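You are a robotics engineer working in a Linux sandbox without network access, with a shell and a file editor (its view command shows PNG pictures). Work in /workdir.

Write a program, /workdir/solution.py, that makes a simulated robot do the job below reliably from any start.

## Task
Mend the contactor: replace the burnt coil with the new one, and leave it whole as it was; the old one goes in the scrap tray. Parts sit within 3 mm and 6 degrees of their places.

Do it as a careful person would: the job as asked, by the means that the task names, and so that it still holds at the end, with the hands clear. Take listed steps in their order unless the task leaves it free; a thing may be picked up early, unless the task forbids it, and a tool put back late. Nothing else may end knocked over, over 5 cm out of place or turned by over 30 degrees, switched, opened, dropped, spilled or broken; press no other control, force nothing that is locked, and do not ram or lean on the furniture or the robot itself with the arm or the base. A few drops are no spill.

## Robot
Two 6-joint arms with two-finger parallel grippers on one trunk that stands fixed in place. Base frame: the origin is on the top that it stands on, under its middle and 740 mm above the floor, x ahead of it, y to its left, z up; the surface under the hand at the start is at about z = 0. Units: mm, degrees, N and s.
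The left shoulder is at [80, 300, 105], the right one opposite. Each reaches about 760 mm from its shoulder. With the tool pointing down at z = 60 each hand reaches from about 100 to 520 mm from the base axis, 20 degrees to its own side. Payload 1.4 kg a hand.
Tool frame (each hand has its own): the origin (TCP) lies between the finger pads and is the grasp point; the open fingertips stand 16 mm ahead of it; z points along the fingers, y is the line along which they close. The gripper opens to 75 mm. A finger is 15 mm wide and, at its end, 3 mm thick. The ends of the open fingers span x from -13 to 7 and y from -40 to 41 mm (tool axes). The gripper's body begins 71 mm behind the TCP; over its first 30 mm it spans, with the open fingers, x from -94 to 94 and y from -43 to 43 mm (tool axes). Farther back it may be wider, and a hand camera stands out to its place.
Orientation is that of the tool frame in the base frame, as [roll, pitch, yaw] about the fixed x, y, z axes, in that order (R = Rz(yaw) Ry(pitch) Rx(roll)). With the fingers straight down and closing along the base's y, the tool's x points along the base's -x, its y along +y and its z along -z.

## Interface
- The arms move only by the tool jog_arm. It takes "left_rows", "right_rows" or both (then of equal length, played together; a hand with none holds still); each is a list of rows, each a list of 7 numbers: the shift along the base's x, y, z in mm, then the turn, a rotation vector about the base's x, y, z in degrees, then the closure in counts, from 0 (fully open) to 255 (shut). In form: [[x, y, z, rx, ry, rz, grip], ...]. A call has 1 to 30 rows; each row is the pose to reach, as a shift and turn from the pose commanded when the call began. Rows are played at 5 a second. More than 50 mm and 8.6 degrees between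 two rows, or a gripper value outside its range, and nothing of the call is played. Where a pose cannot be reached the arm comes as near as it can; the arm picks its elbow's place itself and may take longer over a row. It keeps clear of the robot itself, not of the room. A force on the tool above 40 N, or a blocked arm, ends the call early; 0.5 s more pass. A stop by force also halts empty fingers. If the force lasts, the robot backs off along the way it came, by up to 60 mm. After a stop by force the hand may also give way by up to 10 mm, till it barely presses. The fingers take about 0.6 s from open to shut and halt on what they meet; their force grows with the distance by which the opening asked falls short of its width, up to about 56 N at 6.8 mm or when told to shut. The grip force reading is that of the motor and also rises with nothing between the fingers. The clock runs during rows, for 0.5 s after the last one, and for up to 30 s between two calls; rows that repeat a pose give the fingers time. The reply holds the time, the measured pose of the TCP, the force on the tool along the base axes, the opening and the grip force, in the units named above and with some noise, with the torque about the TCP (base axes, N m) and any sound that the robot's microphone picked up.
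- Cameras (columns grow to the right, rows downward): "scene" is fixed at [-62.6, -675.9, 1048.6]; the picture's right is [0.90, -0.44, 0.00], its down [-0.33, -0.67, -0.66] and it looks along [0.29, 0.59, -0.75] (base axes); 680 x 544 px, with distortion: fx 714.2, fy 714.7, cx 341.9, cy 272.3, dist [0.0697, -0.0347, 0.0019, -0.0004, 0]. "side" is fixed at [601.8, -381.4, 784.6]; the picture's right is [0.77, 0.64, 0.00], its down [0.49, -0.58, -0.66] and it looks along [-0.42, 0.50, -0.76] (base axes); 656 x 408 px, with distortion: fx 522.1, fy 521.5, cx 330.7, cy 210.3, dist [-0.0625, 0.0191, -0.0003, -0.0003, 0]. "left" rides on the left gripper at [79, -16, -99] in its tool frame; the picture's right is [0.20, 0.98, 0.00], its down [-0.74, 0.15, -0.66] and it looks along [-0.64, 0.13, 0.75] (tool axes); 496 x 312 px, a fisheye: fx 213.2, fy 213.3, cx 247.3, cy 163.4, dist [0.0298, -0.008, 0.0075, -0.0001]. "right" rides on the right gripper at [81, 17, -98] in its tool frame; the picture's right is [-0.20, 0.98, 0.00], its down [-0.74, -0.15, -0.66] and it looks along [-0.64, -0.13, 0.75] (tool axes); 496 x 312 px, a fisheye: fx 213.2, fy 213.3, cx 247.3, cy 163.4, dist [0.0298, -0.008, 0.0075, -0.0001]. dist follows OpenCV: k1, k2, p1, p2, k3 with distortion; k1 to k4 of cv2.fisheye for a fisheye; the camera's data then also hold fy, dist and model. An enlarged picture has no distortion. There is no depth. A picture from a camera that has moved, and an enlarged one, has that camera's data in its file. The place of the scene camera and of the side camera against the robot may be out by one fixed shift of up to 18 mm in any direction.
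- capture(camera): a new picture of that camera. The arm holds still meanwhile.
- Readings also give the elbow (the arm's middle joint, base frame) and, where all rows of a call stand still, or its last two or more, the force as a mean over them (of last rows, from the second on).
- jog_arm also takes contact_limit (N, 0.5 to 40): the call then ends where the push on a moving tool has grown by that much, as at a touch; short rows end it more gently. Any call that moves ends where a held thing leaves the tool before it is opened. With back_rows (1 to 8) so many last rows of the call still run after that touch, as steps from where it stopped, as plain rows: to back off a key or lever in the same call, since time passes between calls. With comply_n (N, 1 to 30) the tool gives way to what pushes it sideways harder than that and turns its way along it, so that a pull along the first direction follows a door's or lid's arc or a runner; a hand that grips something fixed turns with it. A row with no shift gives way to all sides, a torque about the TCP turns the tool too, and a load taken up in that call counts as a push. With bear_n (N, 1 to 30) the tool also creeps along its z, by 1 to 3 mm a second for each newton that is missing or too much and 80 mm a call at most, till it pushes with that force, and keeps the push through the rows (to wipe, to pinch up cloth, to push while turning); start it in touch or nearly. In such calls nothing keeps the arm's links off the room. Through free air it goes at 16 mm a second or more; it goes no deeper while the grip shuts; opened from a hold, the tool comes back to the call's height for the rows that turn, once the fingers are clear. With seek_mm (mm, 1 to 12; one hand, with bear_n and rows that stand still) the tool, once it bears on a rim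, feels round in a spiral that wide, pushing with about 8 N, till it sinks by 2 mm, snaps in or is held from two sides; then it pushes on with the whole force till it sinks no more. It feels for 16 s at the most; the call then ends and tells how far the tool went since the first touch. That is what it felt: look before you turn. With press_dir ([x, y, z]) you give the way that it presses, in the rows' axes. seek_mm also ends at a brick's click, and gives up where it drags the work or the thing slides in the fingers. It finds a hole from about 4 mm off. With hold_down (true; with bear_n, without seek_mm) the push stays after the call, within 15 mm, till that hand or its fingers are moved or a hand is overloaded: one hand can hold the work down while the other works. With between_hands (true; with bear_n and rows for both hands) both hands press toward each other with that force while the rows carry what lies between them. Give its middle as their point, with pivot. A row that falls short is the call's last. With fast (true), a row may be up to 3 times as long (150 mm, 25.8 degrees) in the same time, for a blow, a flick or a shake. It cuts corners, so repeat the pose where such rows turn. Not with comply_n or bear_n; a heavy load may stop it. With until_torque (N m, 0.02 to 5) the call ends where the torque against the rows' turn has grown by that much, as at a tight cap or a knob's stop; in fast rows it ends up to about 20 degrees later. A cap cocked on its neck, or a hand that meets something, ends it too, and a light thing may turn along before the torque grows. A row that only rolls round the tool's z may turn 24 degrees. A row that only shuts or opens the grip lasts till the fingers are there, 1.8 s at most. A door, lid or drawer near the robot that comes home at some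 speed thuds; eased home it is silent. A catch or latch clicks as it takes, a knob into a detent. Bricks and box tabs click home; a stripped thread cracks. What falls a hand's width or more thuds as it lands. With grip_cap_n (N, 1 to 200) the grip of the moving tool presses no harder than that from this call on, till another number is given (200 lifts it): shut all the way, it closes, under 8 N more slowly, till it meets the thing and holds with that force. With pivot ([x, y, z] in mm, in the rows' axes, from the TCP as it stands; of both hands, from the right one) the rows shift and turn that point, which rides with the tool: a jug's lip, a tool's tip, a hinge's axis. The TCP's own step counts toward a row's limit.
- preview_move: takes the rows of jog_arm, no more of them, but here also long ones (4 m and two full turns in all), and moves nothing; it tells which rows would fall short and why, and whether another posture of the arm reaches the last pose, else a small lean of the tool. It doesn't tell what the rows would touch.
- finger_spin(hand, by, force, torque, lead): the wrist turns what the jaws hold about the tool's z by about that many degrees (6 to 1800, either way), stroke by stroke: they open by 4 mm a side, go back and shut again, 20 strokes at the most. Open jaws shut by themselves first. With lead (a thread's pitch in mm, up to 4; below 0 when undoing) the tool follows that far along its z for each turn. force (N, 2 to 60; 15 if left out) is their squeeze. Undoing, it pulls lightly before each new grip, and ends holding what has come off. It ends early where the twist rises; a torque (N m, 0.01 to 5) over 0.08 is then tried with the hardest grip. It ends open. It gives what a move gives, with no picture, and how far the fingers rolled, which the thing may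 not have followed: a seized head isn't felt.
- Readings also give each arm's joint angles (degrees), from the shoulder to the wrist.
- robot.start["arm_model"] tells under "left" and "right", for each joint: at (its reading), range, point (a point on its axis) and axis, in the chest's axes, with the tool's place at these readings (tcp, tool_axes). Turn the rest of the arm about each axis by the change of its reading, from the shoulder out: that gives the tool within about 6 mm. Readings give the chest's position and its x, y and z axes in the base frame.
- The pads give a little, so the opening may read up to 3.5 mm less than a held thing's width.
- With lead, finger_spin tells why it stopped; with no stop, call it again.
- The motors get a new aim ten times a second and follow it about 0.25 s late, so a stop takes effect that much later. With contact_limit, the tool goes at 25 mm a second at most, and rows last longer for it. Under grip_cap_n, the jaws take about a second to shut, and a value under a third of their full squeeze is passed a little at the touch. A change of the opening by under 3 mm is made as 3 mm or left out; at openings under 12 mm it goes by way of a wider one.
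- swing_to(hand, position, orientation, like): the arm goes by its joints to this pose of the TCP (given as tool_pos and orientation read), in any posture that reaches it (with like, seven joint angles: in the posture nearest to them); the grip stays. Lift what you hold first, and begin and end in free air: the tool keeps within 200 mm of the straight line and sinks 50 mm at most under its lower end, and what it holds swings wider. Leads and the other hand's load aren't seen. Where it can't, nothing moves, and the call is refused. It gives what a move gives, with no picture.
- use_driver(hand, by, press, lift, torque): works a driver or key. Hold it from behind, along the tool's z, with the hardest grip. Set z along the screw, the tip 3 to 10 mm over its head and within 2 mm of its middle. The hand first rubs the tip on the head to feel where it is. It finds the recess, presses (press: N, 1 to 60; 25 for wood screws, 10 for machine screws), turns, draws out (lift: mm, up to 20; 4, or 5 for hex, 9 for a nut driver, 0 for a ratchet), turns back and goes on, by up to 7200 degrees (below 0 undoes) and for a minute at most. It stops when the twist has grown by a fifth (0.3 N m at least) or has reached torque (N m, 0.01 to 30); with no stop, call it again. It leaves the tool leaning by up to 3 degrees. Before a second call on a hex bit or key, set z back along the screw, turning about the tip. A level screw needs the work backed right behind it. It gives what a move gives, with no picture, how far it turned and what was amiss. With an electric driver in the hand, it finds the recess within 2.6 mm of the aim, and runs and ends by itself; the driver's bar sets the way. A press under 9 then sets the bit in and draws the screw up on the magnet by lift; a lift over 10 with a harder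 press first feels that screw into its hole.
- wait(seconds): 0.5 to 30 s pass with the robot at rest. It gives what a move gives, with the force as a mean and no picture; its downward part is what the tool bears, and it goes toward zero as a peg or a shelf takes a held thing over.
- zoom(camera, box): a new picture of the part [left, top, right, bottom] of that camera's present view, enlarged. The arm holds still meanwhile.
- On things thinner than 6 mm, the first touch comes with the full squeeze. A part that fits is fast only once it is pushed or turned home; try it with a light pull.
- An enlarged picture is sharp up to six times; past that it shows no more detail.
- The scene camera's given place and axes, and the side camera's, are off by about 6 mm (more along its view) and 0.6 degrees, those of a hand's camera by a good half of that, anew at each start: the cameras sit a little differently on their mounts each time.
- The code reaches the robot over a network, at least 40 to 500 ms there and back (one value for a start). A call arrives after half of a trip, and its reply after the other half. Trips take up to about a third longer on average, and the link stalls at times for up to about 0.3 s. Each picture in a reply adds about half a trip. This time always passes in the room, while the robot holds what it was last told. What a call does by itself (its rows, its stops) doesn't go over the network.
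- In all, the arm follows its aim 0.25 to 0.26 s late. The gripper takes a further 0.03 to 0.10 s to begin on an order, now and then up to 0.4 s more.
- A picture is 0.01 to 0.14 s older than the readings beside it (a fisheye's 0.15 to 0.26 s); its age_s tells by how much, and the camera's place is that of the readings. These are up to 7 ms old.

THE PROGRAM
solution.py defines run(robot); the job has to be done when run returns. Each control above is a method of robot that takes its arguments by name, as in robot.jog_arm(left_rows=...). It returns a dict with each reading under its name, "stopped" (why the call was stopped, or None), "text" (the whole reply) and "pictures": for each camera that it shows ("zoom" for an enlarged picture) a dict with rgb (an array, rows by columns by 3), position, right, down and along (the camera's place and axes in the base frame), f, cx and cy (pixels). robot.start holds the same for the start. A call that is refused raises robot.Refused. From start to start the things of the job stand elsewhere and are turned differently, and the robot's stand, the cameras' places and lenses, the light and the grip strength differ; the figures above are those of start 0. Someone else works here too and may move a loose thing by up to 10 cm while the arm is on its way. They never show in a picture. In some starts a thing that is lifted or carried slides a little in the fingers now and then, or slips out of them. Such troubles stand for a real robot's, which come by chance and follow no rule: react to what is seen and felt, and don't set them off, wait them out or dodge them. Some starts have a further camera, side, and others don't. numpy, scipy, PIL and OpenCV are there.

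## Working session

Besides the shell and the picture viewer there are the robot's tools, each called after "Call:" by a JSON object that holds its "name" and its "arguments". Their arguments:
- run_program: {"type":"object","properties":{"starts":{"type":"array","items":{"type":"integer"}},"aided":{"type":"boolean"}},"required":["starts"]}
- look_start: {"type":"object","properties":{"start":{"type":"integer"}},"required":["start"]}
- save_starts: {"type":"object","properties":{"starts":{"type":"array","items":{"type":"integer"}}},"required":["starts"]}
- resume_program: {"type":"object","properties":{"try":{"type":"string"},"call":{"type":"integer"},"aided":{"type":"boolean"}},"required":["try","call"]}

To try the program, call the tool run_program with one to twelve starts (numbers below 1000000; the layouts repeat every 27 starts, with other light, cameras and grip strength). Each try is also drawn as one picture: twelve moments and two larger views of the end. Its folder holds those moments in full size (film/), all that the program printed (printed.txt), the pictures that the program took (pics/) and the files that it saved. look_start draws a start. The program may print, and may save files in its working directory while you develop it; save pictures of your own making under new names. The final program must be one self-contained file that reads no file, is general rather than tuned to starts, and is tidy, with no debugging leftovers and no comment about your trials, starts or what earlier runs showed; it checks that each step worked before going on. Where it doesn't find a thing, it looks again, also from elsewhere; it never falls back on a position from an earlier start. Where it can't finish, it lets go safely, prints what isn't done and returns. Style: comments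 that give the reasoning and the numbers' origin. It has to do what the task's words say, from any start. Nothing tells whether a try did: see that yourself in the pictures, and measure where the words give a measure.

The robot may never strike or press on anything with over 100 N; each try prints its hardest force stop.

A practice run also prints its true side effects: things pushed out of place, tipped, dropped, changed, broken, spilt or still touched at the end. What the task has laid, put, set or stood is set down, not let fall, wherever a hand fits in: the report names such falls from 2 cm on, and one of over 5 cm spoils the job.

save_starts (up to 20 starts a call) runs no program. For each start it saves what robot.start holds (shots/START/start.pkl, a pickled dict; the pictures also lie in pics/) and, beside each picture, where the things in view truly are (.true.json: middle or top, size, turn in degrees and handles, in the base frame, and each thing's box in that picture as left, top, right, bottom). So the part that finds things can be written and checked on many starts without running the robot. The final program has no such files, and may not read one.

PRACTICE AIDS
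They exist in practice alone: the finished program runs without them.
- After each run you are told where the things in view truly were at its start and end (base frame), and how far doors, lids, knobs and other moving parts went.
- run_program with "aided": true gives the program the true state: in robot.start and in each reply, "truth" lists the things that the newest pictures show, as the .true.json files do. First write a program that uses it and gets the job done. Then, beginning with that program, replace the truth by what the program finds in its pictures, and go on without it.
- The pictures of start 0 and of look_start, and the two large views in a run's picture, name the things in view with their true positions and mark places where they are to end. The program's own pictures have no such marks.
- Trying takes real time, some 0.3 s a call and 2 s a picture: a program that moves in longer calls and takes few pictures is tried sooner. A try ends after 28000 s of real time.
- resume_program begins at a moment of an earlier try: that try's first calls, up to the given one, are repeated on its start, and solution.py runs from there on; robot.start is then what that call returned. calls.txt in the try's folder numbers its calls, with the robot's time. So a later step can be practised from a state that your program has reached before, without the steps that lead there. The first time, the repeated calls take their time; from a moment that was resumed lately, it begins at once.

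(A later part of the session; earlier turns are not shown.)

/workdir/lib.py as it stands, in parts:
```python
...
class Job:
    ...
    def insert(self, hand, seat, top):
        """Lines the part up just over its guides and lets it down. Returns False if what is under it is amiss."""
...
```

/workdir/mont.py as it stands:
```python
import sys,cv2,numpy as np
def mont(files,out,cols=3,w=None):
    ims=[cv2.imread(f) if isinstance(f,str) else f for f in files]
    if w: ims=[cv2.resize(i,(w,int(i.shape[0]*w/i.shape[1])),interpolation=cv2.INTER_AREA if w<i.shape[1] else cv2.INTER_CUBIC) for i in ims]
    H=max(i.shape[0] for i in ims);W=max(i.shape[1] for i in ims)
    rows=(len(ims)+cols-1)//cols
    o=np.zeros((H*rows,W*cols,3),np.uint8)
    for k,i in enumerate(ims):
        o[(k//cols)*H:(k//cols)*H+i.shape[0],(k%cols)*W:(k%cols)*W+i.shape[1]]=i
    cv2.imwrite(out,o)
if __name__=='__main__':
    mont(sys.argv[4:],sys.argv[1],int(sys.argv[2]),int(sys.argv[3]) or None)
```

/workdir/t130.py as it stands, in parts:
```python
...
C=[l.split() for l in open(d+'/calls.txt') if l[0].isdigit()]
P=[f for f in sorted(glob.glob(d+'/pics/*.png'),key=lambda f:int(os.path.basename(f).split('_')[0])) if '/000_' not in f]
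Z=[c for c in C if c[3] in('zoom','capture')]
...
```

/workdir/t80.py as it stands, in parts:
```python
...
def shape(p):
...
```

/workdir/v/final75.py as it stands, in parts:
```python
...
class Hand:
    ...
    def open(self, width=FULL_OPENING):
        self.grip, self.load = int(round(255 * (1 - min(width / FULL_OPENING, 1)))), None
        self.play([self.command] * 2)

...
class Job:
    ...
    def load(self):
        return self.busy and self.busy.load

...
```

Call:
{"name": "run_program", "arguments": {"starts": [3012,3013,3014,3015,3016,3017,3018,3019,3020,3021,3022,3023]}}

```text
start 3012: the program ran to its end; ended at 559 s after 347 calls; force stops 0; side effects: none; picture: runs/075_start3012/film.png
truly, at the start (base frame, mm): new coil middle [273.0, 35.0, 16.0], turned 122.0 degrees; contactor cover middle [350.0, -70.0, 69.0], turned -90.0 degrees; scrap tray top [317.0, -212.0, 3.0], turned -88.0 degrees; scrap tray middle [317.0, -212.0, 18.0], turned -88.0 degrees; leaflet middle [589.0, -162.0, 133.0], turned -86.0 degrees; green coil middle [200.0, -530.0, 25.0], turned 9.0 degrees
truly, at the end (base frame, mm): new coil middle [351.0, -70.0, 36.0], turned 90.0 degrees; contactor cover middle [350.0, -70.0, 69.0], turned -90.0 degrees; burnt coil middle [317.0, -213.0, 20.0], turned -59.0 degrees; scrap tray top [317.0, -212.0, 3.0], turned -88.0 degrees; green coil middle [200.0, -530.0, 25.0], turned 9.0 degrees; scrap tray middle [317.0, -212.0, 18.0], turned -88.0 degrees
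The contactor is mended, and the burnt coil is in the scrap tray.

start 3013: the program ran to its end; ended at 759 s after 376 calls; force stops 0; side effects: none; picture: runs/075_start3013/film.png
truly, at the start (base frame, mm): new coil middle [357.0, 138.0, 16.0], turned -105.0 degrees; contactor cover middle [350.0, -20.0, 69.0], turned -90.0 degrees; scrap tray top [464.0, -321.0, 3.0], turned -126.0 degrees; scrap tray middle [464.0, -321.0, 18.0], turned -126.0 degrees; leaflet middle [540.0, 108.0, 133.0], turned -85.0 degrees; green coil middle [200.0, -480.0, 25.0], turned 9.0 degrees
truly, at the end (base frame, mm): new coil middle [351.0, -19.0, 36.0], turned -90.0 degrees; return spring middle [351.0, -19.0, 58.0], turned -92.0 degrees; contact carrier middle [351.0, -19.0, 79.0], turned -90.0 degrees; contactor cover middle [350.0, -20.0, 69.0], turned -90.0 degrees; burnt coil middle [465.0, -321.0, 20.0], turned -89.0 degrees; scrap tray top [464.0, -321.0, 3.0], turned -126.0 degrees; green coil middle [200.0, -480.0, 25.0], turned 9.0 degrees; scrap tray middle [464.0, -321.0, 18.0], turned -126.0 degrees
The contactor is mended, and the burnt coil is in the scrap tray.

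start 3014: the program ran to its end; ended at 743 s after 384 calls; force stops 0; side effects: none; picture: runs/075_start3014/film.png
truly, at the start (base frame, mm): new coil middle [322.0, 100.0, 16.0], turned 112.0 degrees; contactor cover middle [350.0, -20.0, 69.0], turned -90.0 degrees; scrap tray top [311.0, -299.0, 3.0], turned -69.0 degrees; scrap tray middle [311.0, -299.0, 18.0], turned -69.0 degrees; leaflet middle [532.0, 43.0, 133.0], turned -93.0 degrees; green coil middle [200.0, -480.0, 25.0], turned 9.0 degrees
truly, at the end (base frame, mm): new coil middle [350.0, -20.0, 36.0], turned 92.0 degrees; contactor cover middle [350.0, -20.0, 69.0], turned -90.0 degrees; burnt coil middle [307.0, -298.0, 20.0], turned -88.0 degrees; scrap tray top [311.0, -299.0, 3.0], turned -69.0 degrees; green coil middle [200.0, -480.0, 25.0], turned 9.0 degrees; scrap tray middle [311.0, -299.0, 18.0], turned -69.0 degrees
The contactor is mended, and the burnt coil is in the scrap tray.

start 3015: the program ran to its end; ended at 733 s after 356 calls; force stops 0; side effects: none; picture: runs/075_start3015/film.png
truly, at the start (base frame, mm): new coil middle [369.0, 79.0, 16.0], turned -155.0 degrees; contactor cover middle [350.0, -20.0, 69.0], turned -90.0 degrees; scrap tray top [312.0, -243.0, 3.0], turned -56.0 degrees; scrap tray middle [312.0, -243.0, 18.0], turned -56.0 degrees; leaflet middle [606.0, -134.0, 133.0], turned -92.0 degrees; green coil middle [200.0, -480.0, 25.0], turned 9.0 degrees
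truly, at the end (base frame, mm): new coil middle [351.0, -19.0, 36.0], turned -91.0 degrees; return spring middle [351.0, -19.0, 58.0], turned -90.0 degrees; contact carrier middle [350.0, -21.0, 79.0], turned -90.0 degrees; contactor cover middle [350.0, -20.0, 69.0], turned -91.0 degrees; burnt coil middle [311.0, -243.0, 20.0], turned -62.0 degrees; scrap tray top [312.0, -243.0, 3.0], turned -56.0 degrees; green coil middle [200.0, -480.0, 25.0], turned 9.0 degrees; scrap tray middle [312.0, -243.0, 18.0], turned -56.0 degrees
The contactor is mended, and the burnt coil is in the scrap tray.

start 3016: the program ran to its end; ended at 623 s after 359 calls; force stops 0; side effects: none; picture: runs/075_start3016/film.png
truly, at the start (base frame, mm): new coil middle [221.0, 170.0, 16.0], turned -17.0 degrees; contactor cover middle [300.0, 80.0, 69.0], turned -90.0 degrees; scrap tray top [339.0, -93.0, 3.0], turned -74.0 degrees; scrap tray middle [339.0, -93.0, 18.0], turned -74.0 degrees; green coil middle [150.0, -380.0, 25.0], turned 9.0 degrees; leaflet middle [526.0, 46.0, 133.0], turned -91.0 degrees
truly, at the end (base frame, mm): new coil middle [301.0, 79.0, 36.0], turned -90.0 degrees; return spring middle [301.0, 79.0, 58.0], turned -97.0 degrees; contactor cover middle [300.0, 80.0, 69.0], turned -91.0 degrees; burnt coil middle [339.0, -91.0, 20.0], turned -147.0 degrees; scrap tray top [339.0, -93.0, 3.0], turned -74.0 degrees; green coil middle [150.0, -380.0, 25.0], turned 9.0 degrees
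The contactor is mended, and the burnt coil is in the scrap tray.

start 3017: the program ran to its end; ended at 774 s after 355 calls; force stops 0; side effects: none; picture: runs/075_start3017/film.png
truly, at the start (base frame, mm): new coil middle [383.0, 132.0, 16.0], turned 51.0 degrees; contactor cover middle [350.0, 30.0, 69.0], turned -90.0 degrees; scrap tray top [270.0, -194.0, 3.0], turned -78.0 degrees; scrap tray middle [270.0, -194.0, 18.0], turned -78.0 degrees; green coil middle [200.0, -430.0, 25.0], turned 9.0 degrees; leaflet middle [617.0, -7.0, 133.0], turned -85.0 degrees
truly, at the end (base frame, mm): new coil middle [351.0, 29.0, 36.0], turned 90.0 degrees; return spring middle [351.0, 30.0, 58.0], turned -94.0 degrees; contactor cover middle [350.0, 30.0, 69.0], turned -90.0 degrees; burnt coil middle [270.0, -195.0, 20.0], turned -151.0 degrees; scrap tray top [270.0, -194.0, 3.0], turned -78.0 degrees; green coil middle [200.0, -430.0, 25.0], turned 9.0 degrees; scrap tray middle [270.0, -194.0, 18.0], turned -78.0 degrees
The contactor is mended, and the burnt coil is in the scrap tray.

start 3018: the program ran to its end; ended at 640 s after 374 calls; force stops 0; side effects: none; picture: runs/075_start3018/film.png
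truly, at the start (base frame, mm): new coil middle [428.0, 186.0, 16.0], turned -110.0 degrees; contactor cover middle [350.0, 80.0, 69.0], turned -90.0 degrees; scrap tray top [330.0, -239.0, 3.0], turned -90.0 degrees; scrap tray middle [330.0, -239.0, 18.0], turned -90.0 degrees; green coil middle [200.0, -380.0, 25.0], turned 9.0 degrees; leaflet middle [614.0, 51.0, 133.0], turned -84.0 degrees
truly, at the end (base frame, mm): new coil middle [351.0, 79.0, 36.0], turned -90.0 degrees; return spring middle [351.0, 79.0, 58.0], turned -93.0 degrees; contact carrier middle [350.0, 80.0, 79.0], turned -89.0 degrees; contactor cover middle [350.0, 80.0, 69.0], turned -90.0 degrees; burnt coil middle [329.0, -239.0, 20.0], turned 0.0 degrees; scrap tray top [330.0, -239.0, 3.0], turned -90.0 degrees; green coil middle [200.0, -380.0, 25.0], turned 9.0 degrees; scrap tray middle [330.0, -239.0, 18.0], turned -90.0 degrees
The contactor is mended, and the burnt coil is in the scrap tray.

start 3019: the program ran to its end; ended at 593 s after 349 calls; force stops 0; side effects: none; picture: runs/075_start3019/film.png
truly, at the start (base frame, mm): new coil middle [241.0, 107.0, 16.0], turned 104.0 degrees; contactor cover middle [300.0, -70.0, 69.0], turned -90.0 degrees; scrap tray top [409.0, -377.0, 3.0], turned -84.0 degrees; scrap tray middle [409.0, -377.0, 18.0], turned -84.0 degrees; leaflet middle [572.0, -55.0, 133.0], turned -94.0 degrees; green coil middle [150.0, -530.0, 25.0], turned 9.0 degrees
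truly, at the end (base frame, mm): new coil middle [301.0, -69.0, 36.0], turned 90.0 degrees; contactor cover middle [300.0, -70.0, 69.0], turned -89.0 degrees; burnt coil middle [408.0, -377.0, 20.0], turned -91.0 degrees; scrap tray top [409.0, -377.0, 3.0], turned -84.0 degrees; green coil middle [150.0, -530.0, 25.0], turned 9.0 degrees; scrap tray middle [409.0, -377.0, 18.0], turned -84.0 degrees
The contactor is mended, and the burnt coil is in the scrap tray.

start 3020: the program ran to its end; ended at 923 s after 435 calls; force stops 0; side effects: none; picture: runs/075_start3020/film.png
truly, at the start (base frame, mm): new coil middle [275.0, 223.0, 16.0], turned 53.0 degrees; contactor cover middle [350.0, -20.0, 69.0], turned -90.0 degrees; scrap tray top [356.0, -321.0, 3.0], turned -119.0 degrees; scrap tray middle [356.0, -321.0, 18.0], turned -119.0 degrees; green coil middle [200.0, -480.0, 25.0], turned 9.0 degrees; leaflet middle [606.0, -16.0, 133.0], turned -84.0 degrees
truly, at the end (base frame, mm): new coil middle [351.0, -19.0, 36.0], turned 90.0 degrees; return spring middle [351.0, -19.0, 58.0], turned -85.0 degrees; contact carrier middle [351.0, -19.0, 79.0], turned -90.0 degrees; contactor cover middle [350.0, -20.0, 69.0], turned -90.0 degrees; burnt coil middle [353.0, -321.0, 20.0], turned -89.0 degrees; scrap tray top [356.0, -321.0, 3.0], turned -119.0 degrees; green coil middle [200.0, -480.0, 25.0], turned 9.0 degrees; scrap tray middle [356.0, -321.0, 18.0], turned -119.0 degrees
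The contactor is mended, and the burnt coil is in the scrap tray.

start 3021: the program ran to its end; ended at 754 s after 391 calls; force stops 0; side effects: none; picture: runs/075_start3021/film.png
truly, at the start (base frame, mm): new coil middle [454.0, -63.0, 16.0], turned 157.0 degrees; contactor cover middle [350.0, -70.0, 69.0], turned -90.0 degrees; scrap tray top [413.0, -218.0, 3.0], turned -95.0 degrees; scrap tray middle [413.0, -218.0, 18.0], turned -95.0 degrees; green coil middle [200.0, -530.0, 25.0], turned 9.0 degrees; leaflet middle [627.0, -64.0, 133.0], turned -90.0 degrees
truly, at the end (base frame, mm): new coil middle [351.0, -69.0, 36.0], turned 90.0 degrees; contactor cover middle [350.0, -70.0, 69.0], turned -90.0 degrees; burnt coil middle [412.0, -219.0, 20.0], turned -63.0 degrees; scrap tray top [413.0, -218.0, 3.0], turned -95.0 degrees; green coil middle [200.0, -530.0, 25.0], turned 9.0 degrees; scrap tray middle [413.0, -218.0, 18.0], turned -95.0 degrees
The contactor is mended, and the burnt coil is in the scrap tray.

start 3022: the program ran to its end; ended at 1093 s after 509 calls; force stops 0; side effects: none; picture: runs/075_start3022/film.png
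truly, at the start (base frame, mm): new coil middle [393.0, 140.0, 16.0], turned -146.0 degrees; contactor cover middle [300.0, -20.0, 69.0], turned -90.0 degrees; scrap tray top [391.0, -304.0, 3.0], turned -98.0 degrees; scrap tray middle [391.0, -304.0, 18.0], turned -98.0 degrees; leaflet middle [550.0, 21.0, 133.0], turned -91.0 degrees; green coil middle [150.0, -480.0, 25.0], turned 9.0 degrees
truly, at the end (base frame, mm): new coil middle [301.0, -20.0, 36.0], turned -90.0 degrees; contact carrier middle [301.0, -20.0, 79.0], turned -90.0 degrees; contactor cover middle [300.0, -20.0, 69.0], turned -90.0 degrees; burnt coil middle [390.0, -304.0, 20.0], turned -95.0 degrees; scrap tray top [391.0, -304.0, 3.0], turned -98.0 degrees; green coil middle [150.0, -480.0, 25.0], turned 9.0 degrees; scrap tray middle [391.0, -304.0, 18.0], turned -98.0 degrees
The contactor is mended, and the burnt coil is in the scrap tray.

start 3023: the program ran to its end; ended at 668 s after 357 calls; force stops 0; side effects: none; picture: runs/075_start3023/film.png
truly, at the start (base frame, mm): new coil middle [300.0, 220.0, 16.0], turned -122.0 degrees; contactor cover middle [300.0, 80.0, 69.0], turned -90.0 degrees; scrap tray top [342.0, -229.0, 3.0], turned -87.0 degrees; scrap tray middle [342.0, -229.0, 18.0], turned -87.0 degrees; leaflet middle [555.0, 85.0, 133.0], turned -89.0 degrees; green coil middle [150.0, -380.0, 25.0], turned 9.0 degrees
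truly, at the end (base frame, mm): new coil middle [301.0, 79.0, 36.0], turned -90.0 degrees; return spring middle [301.0, 79.0, 58.0], turned -95.0 degrees; contactor cover middle [300.0, 80.0, 69.0], turned -90.0 degrees; burnt coil middle [339.0, -229.0, 20.0], turned -89.0 degrees; scrap tray top [342.0, -229.0, 3.0], turned -87.0 degrees; green coil middle [150.0, -380.0, 25.0], turned 9.0 degrees; scrap tray middle [342.0, -229.0, 18.0], turned -87.0 degrees
The contactor is mended, and the burnt coil is in the scrap tray.
```

```bash
cd /workdir && cat > t132.py <<'E'
import sys,glob,os,cv2,numpy as np
from dv import mont
def tile(f,t,n=200):
    im=cv2.imread(f);s=n/max(im.shape[:2]);im=cv2.resize(im,None,fx=s,fy=s,interpolation=cv2.INTER_AREA)
    o=np.zeros((n,n,3),np.uint8);o[:im.shape[0],:im.shape[1]]=im;cv2.putText(o,t,(3,13),0,.45,(0,0,255),1);return o
def pics(d): return [f for f in sorted(glob.glob(d+'/pics/*.png'),key=lambda f:int(os.path.basename(f).split('_')[0])) if '/000_' not in f]
if __name__=='__main__':
  ims=[]
  for d in sorted(glob.glob(f'runs/{sys.argv[1]}_*')):
    P=pics(d);K=[]
    for f in P:
        h=cv2.cvtColor(cv2.imread(f),cv2.COLOR_BGR2HSV).astype(int);H,S,V=h.transpose(2,0,1)
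        K.append((((H>19)&(H<34)&(S>170)&(V>100)).mean()>.008,(((H<4)|(H>173))&(S>130)&(V>60)).mean()>.008))
    i=len(P)-1
    while K[i][0]: i-=1
    while K[i]!=(True,True): i-=1
    c=i
    while K[i]!=(False,True): i-=1
    while K[i]!=(True,False): i-=1
    ims+=[tile(P[i],d[-4:]+' spring'),tile(P[c],d[-4:]+' carrier'),tile(P[-1],d[-4:]+' end')]
  mont(ims,'v/a.png',9)
E
python3 t132.py 075
python3 - <<'E'
import sys;sys.path.insert(0,'/workdir')
import os;os.chdir('/workdir')
from t132 import *
for k,s in enumerate((3020,3022)):
    P=pics(f'runs/075_start{s}')[28:]
    print(len(P));P=P[::2]
    mont([tile(f,os.path.basename(f).split('_')[0],125) for f in P],f'v/a{k+1}.png',12)
E
```

```text
104
123
```

View /workdir/v/a.png

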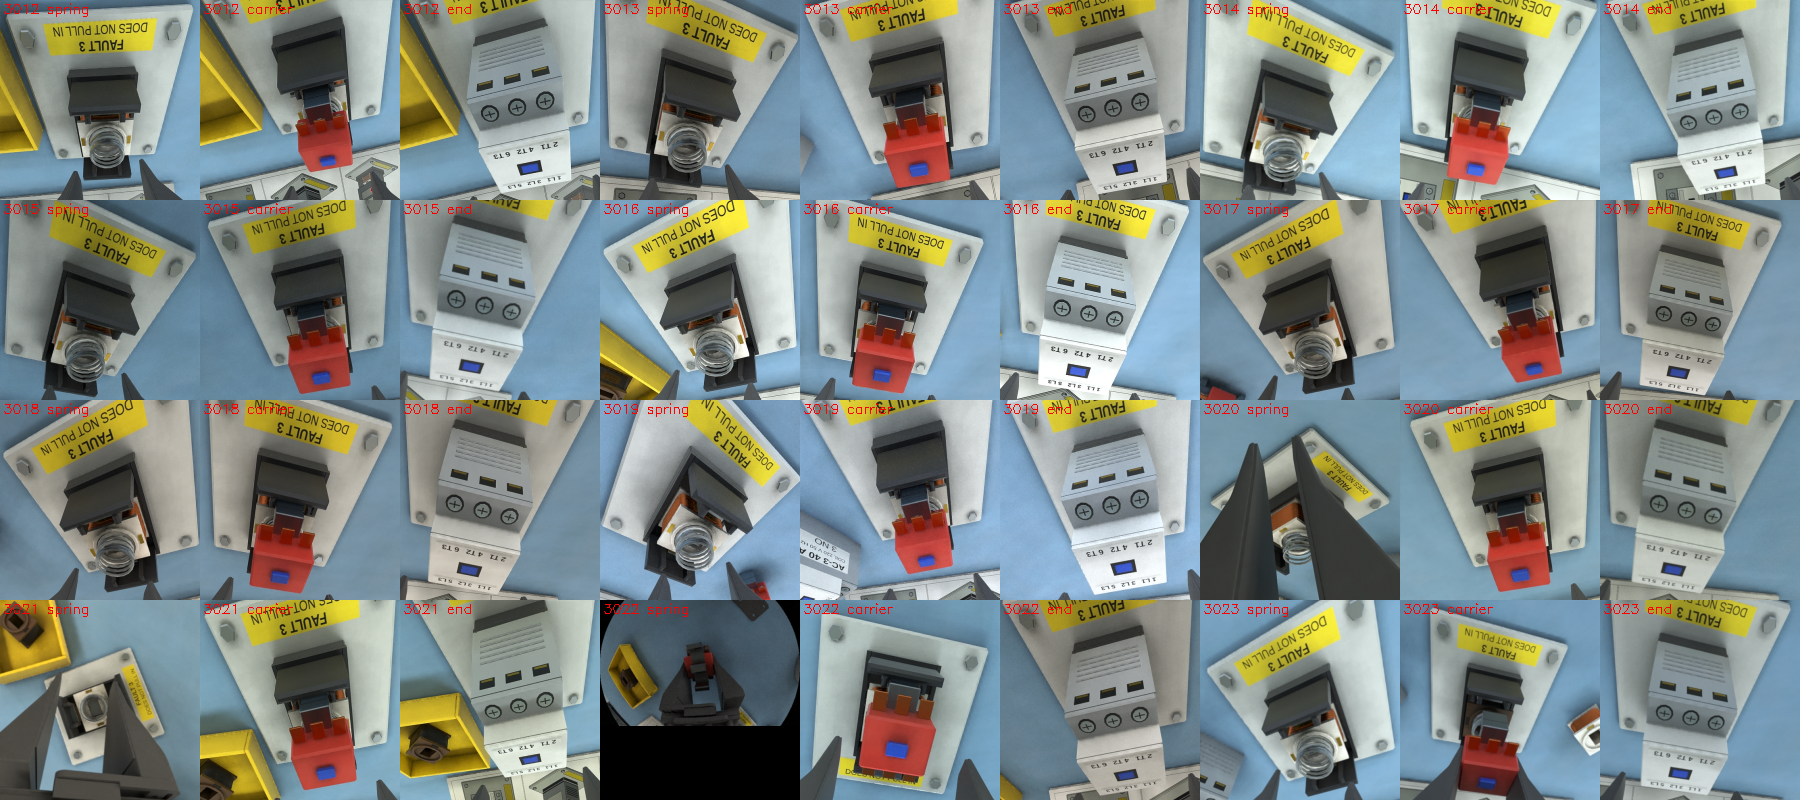

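View /workdir/v/a1.png

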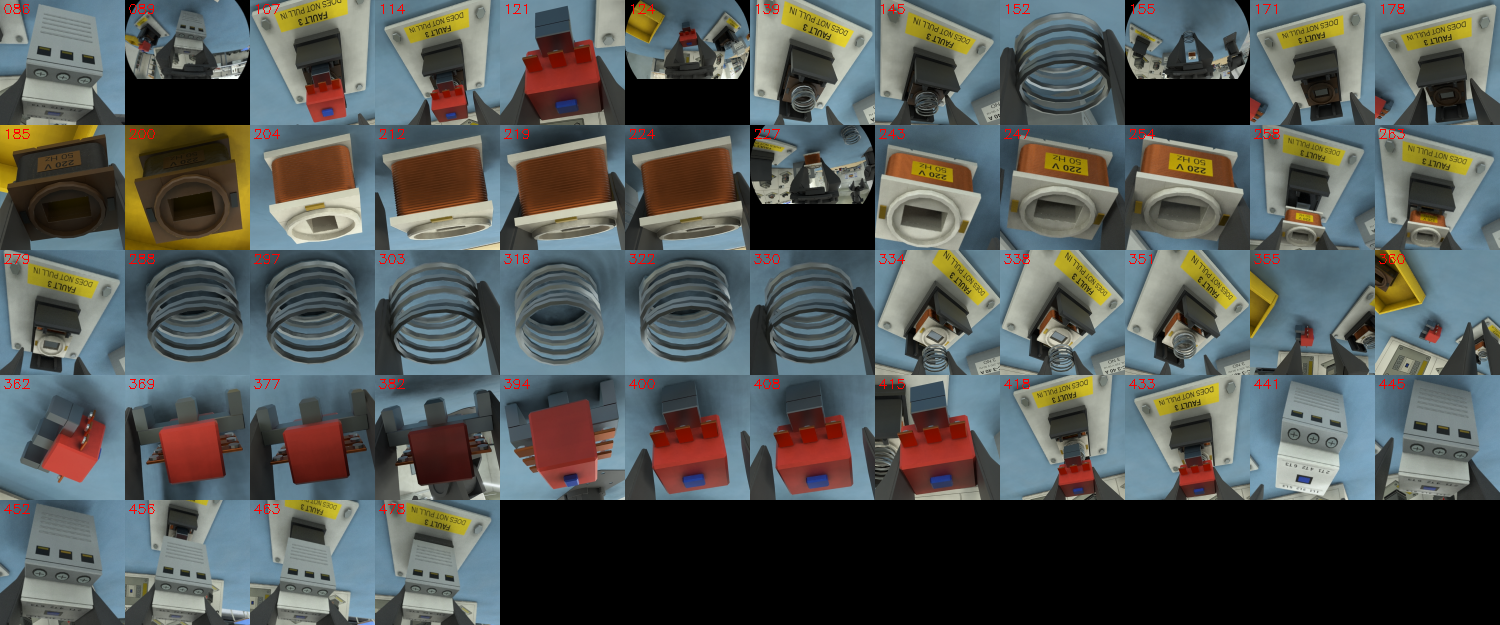

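View /workdir/v/a2.png

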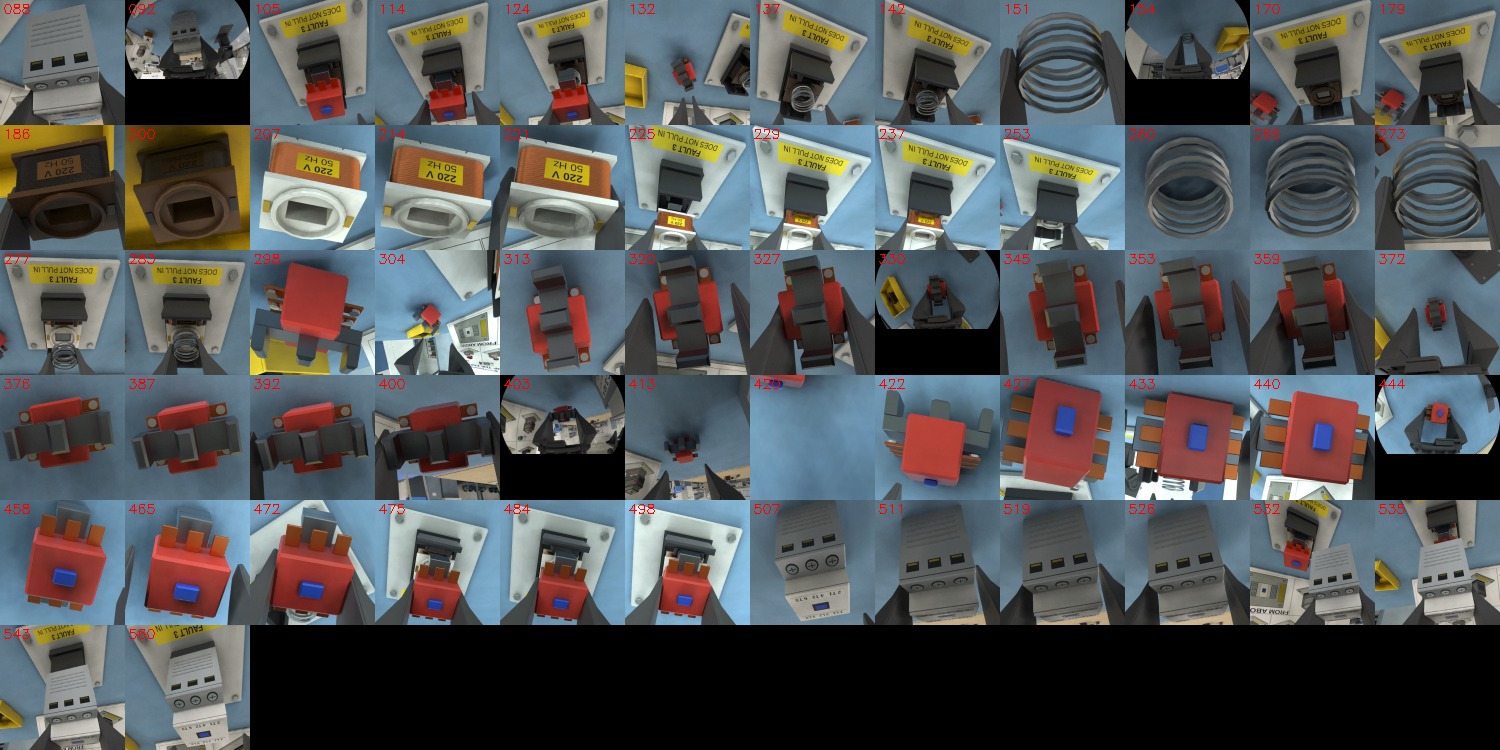

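```bash
cd /workdir && python3 - <<'E'
from t132 import *
num=lambda f:int(os.path.basename(f).split('_')[0])
ims=[tile(f,'3022 '+str(num(f)),180) for f in pics('runs/075_start3022') if 284<=num(f)<=313]
ims+=[tile(f,'3023 '+str(num(f)),180) for f in pics('runs/075_start3023')[-22:]][::2]
ims+=[tile(f,'3021 '+str(num(f)),180) for f in pics('runs/075_start3021')[-50:-12]][::2]
mont(ims,'v/a.png',9)
E
```

```text
(no output)
```

View /workdir/v/a.png

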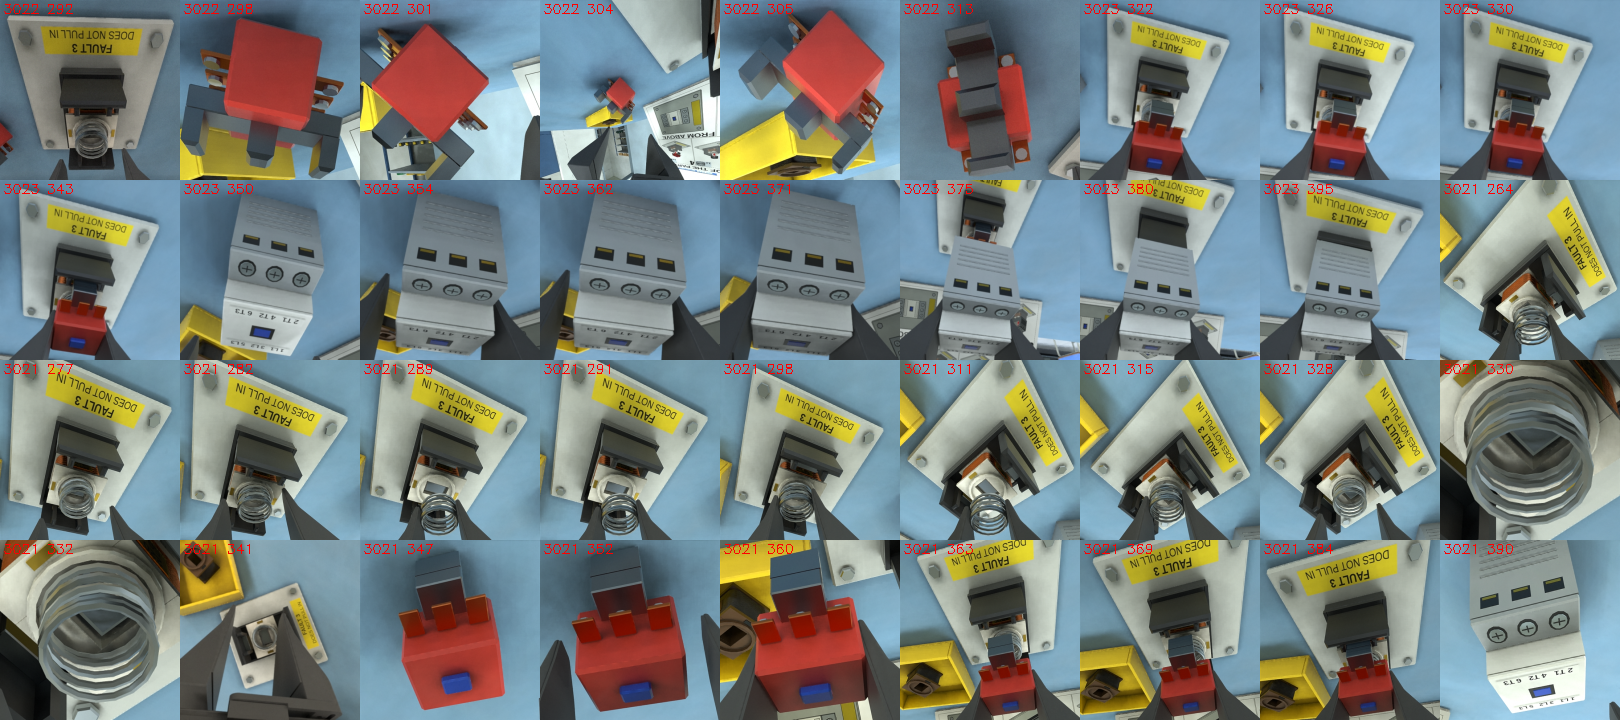

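Call:
{"name": "run_program", "arguments": {"starts": [3024,3025,3026,3027,3028,3029,3030,3031,3032,3033,3034,3035]}}

```text
start 3024: the program ran to its end; ended at 545 s after 321 calls; force stops 0; side effects: none; picture: runs/076_start3024/film.png
truly, at the start (base frame, mm): new coil middle [371.0, 173.0, 16.0], turned 78.0 degrees; contactor cover middle [300.0, 80.0, 69.0], turned -90.0 degrees; scrap tray top [285.0, -127.0, 3.0], turned -109.0 degrees; scrap tray middle [285.0, -127.0, 18.0], turned -109.0 degrees; leaflet middle [567.0, 107.0, 133.0], turned -88.0 degrees; green coil middle [150.0, -380.0, 25.0], turned 9.0 degrees
truly, at the end (base frame, mm): new coil middle [301.0, 79.0, 36.0], turned 90.0 degrees; return spring middle [301.0, 80.0, 58.0], turned -93.0 degrees; contactor cover middle [300.0, 80.0, 69.0], turned -90.0 degrees; burnt coil middle [284.0, -125.0, 20.0], turned -150.0 degrees; scrap tray top [285.0, -127.0, 3.0], turned -109.0 degrees; green coil middle [150.0, -380.0, 25.0], turned 9.0 degrees; scrap tray middle [285.0, -127.0, 18.0], turned -109.0 degrees
The contactor is mended, and the burnt coil is in the scrap tray.

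start 3025: the program ran to its end; ended at 631 s after 345 calls; force stops 0; side effects: none; picture: runs/076_start3025/film.png
truly, at the start (base frame, mm): new coil middle [133.0, -31.0, 16.0], turned 52.0 degrees; contactor cover middle [250.0, -20.0, 69.0], turned -90.0 degrees; scrap tray top [269.0, -176.0, 3.0], turned -88.0 degrees; scrap tray middle [269.0, -176.0, 18.0], turned -88.0 degrees; leaflet middle [485.0, -103.0, 133.0], turned -88.0 degrees; green coil middle [100.0, -480.0, 25.0], turned 9.0 degrees
truly, at the end (base frame, mm): new coil middle [250.0, -21.0, 36.0], turned -90.0 degrees; return spring middle [250.0, -21.0, 58.0], turned -89.0 degrees; contactor cover middle [250.0, -20.0, 69.0], turned -90.0 degrees; burnt coil middle [266.0, -178.0, 20.0], turned -61.0 degrees; scrap tray top [269.0, -176.0, 3.0], turned -88.0 degrees; green coil middle [100.0, -480.0, 25.0], turned 9.0 degrees; scrap tray middle [269.0, -176.0, 18.0], turned -88.0 degrees
The contactor is mended, and the burnt coil is in the scrap tray.

start 3026: the program ran to its end; ended at 538 s after 326 calls; force stops 0; side effects: none; picture: runs/076_start3026/film.png
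truly, at the start (base frame, mm): new coil middle [449.0, 88.0, 16.0], turned 144.0 degrees; contactor cover middle [350.0, 80.0, 69.0], turned -90.0 degrees; scrap tray top [263.0, -184.0, 3.0], turned -90.0 degrees; scrap tray middle [263.0, -184.0, 18.0], turned -90.0 degrees; green coil middle [200.0, -380.0, 25.0], turned 9.0 degrees; leaflet middle [603.0, 7.0, 133.0], turned -90.0 degrees
truly, at the end (base frame, mm): new coil middle [351.0, 79.0, 36.0], turned 90.0 degrees; return spring middle [350.0, 80.0, 58.0], turned -95.0 degrees; contactor cover middle [350.0, 80.0, 69.0], turned -90.0 degrees; burnt coil middle [264.0, -181.0, 20.0], turned -151.0 degrees; scrap tray top [263.0, -184.0, 3.0], turned -90.0 degrees; green coil middle [200.0, -380.0, 25.0], turned 9.0 degrees; scrap tray middle [263.0, -184.0, 18.0], turned -90.0 degrees
The contactor is mended, and the burnt coil is in the scrap tray.

start 3027: the program ran to its end; ended at 787 s after 436 calls; force stops 0; side effects: none; picture: runs/076_start3027/film.png
truly, at the start (base frame, mm): new coil middle [272.0, 251.0, 16.0], turned 92.0 degrees; contactor cover middle [300.0, -20.0, 69.0], turned -90.0 degrees; scrap tray top [250.0, -314.0, 3.0], turned -107.0 degrees; scrap tray middle [250.0, -314.0, 18.0], turned -107.0 degrees; leaflet middle [551.0, 82.0, 133.0], turned -88.0 degrees; green coil middle [150.0, -480.0, 25.0], turned 9.0 degrees
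truly, at the end (base frame, mm): new coil middle [300.0, -21.0, 36.0], turned 90.0 degrees; contact carrier middle [301.0, -20.0, 79.0], turned -90.0 degrees; contactor cover middle [300.0, -20.0, 69.0], turned -90.0 degrees; burnt coil middle [249.0, -313.0, 20.0], turned 179.0 degrees; scrap tray top [250.0, -314.0, 3.0], turned -107.0 degrees; green coil middle [150.0, -480.0, 25.0], turned 9.0 degrees; scrap tray middle [250.0, -314.0, 18.0], turned -107.0 degrees
The contactor is mended, and the burnt coil is in the scrap tray.

start 3028: the program ran to its end; ended at 553 s after 317 calls; force stops 0; side effects: none; picture: runs/076_start3028/film.png
truly, at the start (base frame, mm): new coil middle [250.0, 79.0, 16.0], turned -160.0 degrees; contactor cover middle [300.0, -70.0, 69.0], turned -90.0 degrees; scrap tray top [468.0, -320.0, 3.0], turned -100.0 degrees; scrap tray middle [468.0, -320.0, 18.0], turned -100.0 degrees; leaflet middle [504.0, 12.0, 133.0], turned -99.0 degrees; green coil middle [150.0, -530.0, 25.0], turned 9.0 degrees
truly, at the end (base frame, mm): new coil middle [301.0, -69.0, 36.0], turned 90.0 degrees; contactor cover middle [300.0, -70.0, 69.0], turned -90.0 degrees; burnt coil middle [468.0, -321.0, 20.0], turned -92.0 degrees; scrap tray top [468.0, -320.0, 3.0], turned -100.0 degrees; green coil middle [150.0, -530.0, 25.0], turned 9.0 degrees; scrap tray middle [468.0, -320.0, 18.0], turned -100.0 degrees
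The contactor is mended, and the burnt coil is in the scrap tray.

start 3029: the program ran to its end; ended at 670 s after 372 calls; force stops 0; side effects: none; picture: runs/076_start3029/film.png
truly, at the start (base frame, mm): new coil middle [454.0, -113.0, 16.0], turned 166.0 degrees; contactor cover middle [350.0, 30.0, 69.0], turned -90.0 degrees; scrap tray top [273.0, -230.0, 3.0], turned -124.0 degrees; scrap tray middle [273.0, -230.0, 18.0], turned -124.0 degrees; green coil middle [200.0, -430.0, 25.0], turned 9.0 degrees; leaflet middle [620.0, 111.0, 133.0], turned -92.0 degrees
truly, at the end (base frame, mm): new coil middle [351.0, 29.0, 36.0], turned 90.0 degrees; return spring middle [351.0, 29.0, 58.0], turned -94.0 degrees; contactor cover middle [350.0, 30.0, 69.0], turned -90.0 degrees; burnt coil middle [274.0, -231.0, 20.0], turned -152.0 degrees; scrap tray top [273.0, -230.0, 3.0], turned -124.0 degrees; green coil middle [200.0, -430.0, 25.0], turned 9.0 degrees; scrap tray middle [273.0, -230.0, 18.0], turned -124.0 degrees
The contactor is mended, and the burnt coil is in the scrap tray.

start 3030: the program ran to its end; ended at 710 s after 373 calls; force stops 0; side effects: none; picture: runs/076_start3030/film.png
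truly, at the start (base frame, mm): new coil middle [397.0, 81.0, 16.0], turned 137.0 degrees; contactor cover middle [350.0, -20.0, 69.0], turned -90.0 degrees; scrap tray top [464.0, -309.0, 3.0], turned -48.0 degrees; scrap tray middle [464.0, -309.0, 18.0], turned -48.0 degrees; green coil middle [200.0, -480.0, 25.0], turned 9.0 degrees; leaflet middle [622.0, 51.0, 133.0], turned -89.0 degrees
truly, at the end (base frame, mm): new coil middle [351.0, -19.0, 36.0], turned 90.0 degrees; contactor cover middle [350.0, -20.0, 69.0], turned -90.0 degrees; burnt coil middle [464.0, -309.0, 20.0], turned -87.0 degrees; scrap tray top [464.0, -309.0, 3.0], turned -48.0 degrees; green coil middle [200.0, -480.0, 25.0], turned 9.0 degrees; scrap tray middle [464.0, -309.0, 18.0], turned -48.0 degrees
The contactor is mended, and the burnt coil is in the scrap tray.

start 3031: the program ran to its end; ended at 635 s after 354 calls; force stops 0; side effects: none; picture: runs/076_start3031/film.png
truly, at the start (base frame, mm): new coil middle [330.0, 143.0, 16.0], turned -21.0 degrees; contactor cover middle [350.0, 30.0, 69.0], turned -90.0 degrees; scrap tray top [377.0, -206.0, 3.0], turned -105.0 degrees; scrap tray middle [377.0, -206.0, 18.0], turned -105.0 degrees; green coil middle [200.0, -430.0, 25.0], turned 9.0 degrees; leaflet middle [598.0, 86.0, 133.0], turned -94.0 degrees
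truly, at the end (base frame, mm): new coil middle [351.0, 29.0, 36.0], turned -90.0 degrees; return spring middle [351.0, 30.0, 58.0], turned -95.0 degrees; contactor cover middle [350.0, 30.0, 69.0], turned -90.0 degrees; burnt coil middle [375.0, -206.0, 20.0], turned -58.0 degrees; scrap tray top [377.0, -206.0, 3.0], turned -105.0 degrees; green coil middle [200.0, -430.0, 25.0], turned 9.0 degrees; scrap tray middle [377.0, -206.0, 18.0], turned -105.0 degrees
The contactor is mended, and the burnt coil is in the scrap tray.

start 3032: the program ran to its end; ended at 737 s after 333 calls; force stops 0; side effects: none; picture: runs/076_start3032/film.png
truly, at the start (base frame, mm): new coil middle [215.0, 145.0, 16.0], turned 87.0 degrees; contactor cover middle [250.0, 30.0, 69.0], turned -90.0 degrees; scrap tray top [346.0, -267.0, 3.0], turned -77.0 degrees; scrap tray middle [346.0, -267.0, 18.0], turned -77.0 degrees; leaflet middle [486.0, 91.0, 133.0], turned -86.0 degrees; green coil middle [100.0, -430.0, 25.0], turned 9.0 degrees
truly, at the end (base frame, mm): new coil middle [251.0, 29.0, 36.0], turned 90.0 degrees; return spring middle [251.0, 29.0, 58.0], turned -94.0 degrees; contactor cover middle [250.0, 30.0, 69.0], turned -90.0 degrees; burnt coil middle [346.0, -267.0, 20.0], turned -93.0 degrees; scrap tray top [346.0, -267.0, 3.0], turned -77.0 degrees; green coil middle [100.0, -430.0, 25.0], turned 9.0 degrees; scrap tray middle [346.0, -267.0, 18.0], turned -77.0 degrees
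The contactor is mended, and the burnt coil is in the scrap tray.

start 3033: the program ran to its end; ended at 675 s after 360 calls; force stops 0; side effects: none; picture: runs/076_start3033/film.png
truly, at the start (base frame, mm): new coil middle [206.0, 229.0, 16.0], turned 37.0 degrees; contactor cover middle [250.0, -20.0, 69.0], turned -90.0 degrees; scrap tray top [304.0, -253.0, 3.0], turned -83.0 degrees; scrap tray middle [304.0, -253.0, 18.0], turned -83.0 degrees; leaflet middle [516.0, 13.0, 133.0], turned -87.0 degrees; green coil middle [100.0, -480.0, 25.0], turned 9.0 degrees
truly, at the end (base frame, mm): new coil middle [251.0, -19.0, 36.0], turned 90.0 degrees; return spring middle [251.0, -19.0, 58.0], turned -89.0 degrees; contactor cover middle [250.0, -20.0, 69.0], turned -90.0 degrees; burnt coil middle [302.0, -254.0, 20.0], turned -92.0 degrees; scrap tray top [304.0, -253.0, 3.0], turned -83.0 degrees; green coil middle [100.0, -480.0, 25.0], turned 9.0 degrees; scrap tray middle [304.0, -253.0, 18.0], turned -83.0 degrees
The contactor is mended, and the burnt coil is in the scrap tray.

start 3034: the program ran to its end; ended at 674 s after 357 calls; force stops 0; side effects: none; picture: runs/076_start3034/film.png
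truly, at the start (base frame, mm): new coil middle [200.0, 164.0, 16.0], turned 39.0 degrees; contactor cover middle [350.0, 130.0, 69.0], turned -90.0 degrees; scrap tray top [312.0, -106.0, 3.0], turned -123.0 degrees; green coil middle [200.0, -330.0, 25.0], turned 9.0 degrees; scrap tray middle [312.0, -106.0, 18.0], turned -123.0 degrees; leaflet middle [598.0, 149.0, 133.0], turned -84.0 degrees
truly, at the end (base frame, mm): new coil middle [351.0, 129.0, 36.0], turned -90.0 degrees; return spring middle [351.0, 129.0, 58.0], turned -92.0 degrees; contactor cover middle [350.0, 130.0, 69.0], turned -90.0 degrees; burnt coil middle [312.0, -104.0, 20.0], turned -152.0 degrees; scrap tray top [312.0, -106.0, 3.0], turned -123.0 degrees; green coil middle [200.0, -330.0, 25.0], turned 9.0 degrees; scrap tray middle [312.0, -106.0, 18.0], turned -123.0 degrees
The contactor is mended, and the burnt coil is in the scrap tray.

start 3035: the program ran to its end; ended at 642 s after 342 calls; force stops 0; side effects: none; picture: runs/076_start3035/film.png
truly, at the start (base frame, mm): new coil middle [270.0, 220.0, 16.0], turned 146.0 degrees; contactor cover middle [300.0, -20.0, 69.0], turned -90.0 degrees; scrap tray top [358.0, -297.0, 3.0], turned -118.0 degrees; scrap tray middle [358.0, -297.0, 18.0], turned -118.0 degrees; leaflet middle [563.0, 49.0, 133.0], turned -95.0 degrees; green coil middle [150.0, -480.0, 25.0], turned 9.0 degrees
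truly, at the end (base frame, mm): new coil middle [301.0, -19.0, 36.0], turned 90.0 degrees; return spring middle [301.0, -19.0, 58.0], turned -88.0 degrees; contact carrier middle [301.0, -20.0, 79.0], turned -90.0 degrees; contactor cover middle [300.0, -20.0, 69.0], turned -90.0 degrees; burnt coil middle [356.0, -296.0, 20.0], turned -90.0 degrees; scrap tray top [358.0, -297.0, 3.0], turned -118.0 degrees; green coil middle [150.0, -480.0, 25.0], turned 9.0 degrees; scrap tray middle [358.0, -297.0, 18.0], turned -118.0 degrees
The contactor is mended, and the burnt coil is in the scrap tray.
```

```bash
cd /workdir && python3 t132.py 076 && cp v/a.png v/a1.png && python3 - <<'E'
from t132 import *
import json
ims=[]
for d in sorted(glob.glob('runs/07[56]_*')):
    C=[l.split() for l in open(d+'/calls.txt') if l[0].isdigit()]
    Z=[c for c in C if c[3] in('zoom','capture')];P=pics(d)
    F=[json.load(open(f[:-3]+'json'))['f'] for f in P]
    hits=[i for i in range(len(P)-1) if int(Z[i][0])>62 and Z[i][3]==Z[i+1][3]=='zoom' and int(Z[i+1][0])==int(Z[i][0])+1 and F[i+1]>1.15*F[i]]
    hits=[i for i in hits if i-1 not in hits]
    print(d[-4:],[(Z[i][0]) for i in hits],[l for l in open(d+'/calls.txt') if len(l.split())>4][:3])
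    for i in hits: ims+=[tile(P[i-1],f'{d[-4:]} {Z[i-1][0]}',160),tile(P[i],f'search {Z[i][0]}',160)]
mont(ims,'v/a2.png',10)
E
cmp solution.py v/final75.py && cmp solution.py runs/076_start3035/solution.py && echo same
```

```text
3012 ['308'] []
3013 ['260', '340'] []
3014 ['168', '333'] []
3015 ['296'] []
3016 ['315'] []
3017 ['309'] []
3018 ['65', '69', '313'] []
3019 ['305'] []
3020 ['313', '390'] []
3021 ['286', '296', '343'] []
3022 ['107', '265', '328', '367', '374', '457'] []
3023 ['307'] []
3024 ['284'] []
3025 ['297'] []
3026 ['283'] []
3027 ['377', '381'] []
3028 ['279'] []
3029 ['158', '329', '333'] []
3030 ['324'] []
3031 ['311'] []
3032 ['290'] []
3033 ['319'] []
3034 ['310'] []
3035 ['294'] []
same
```

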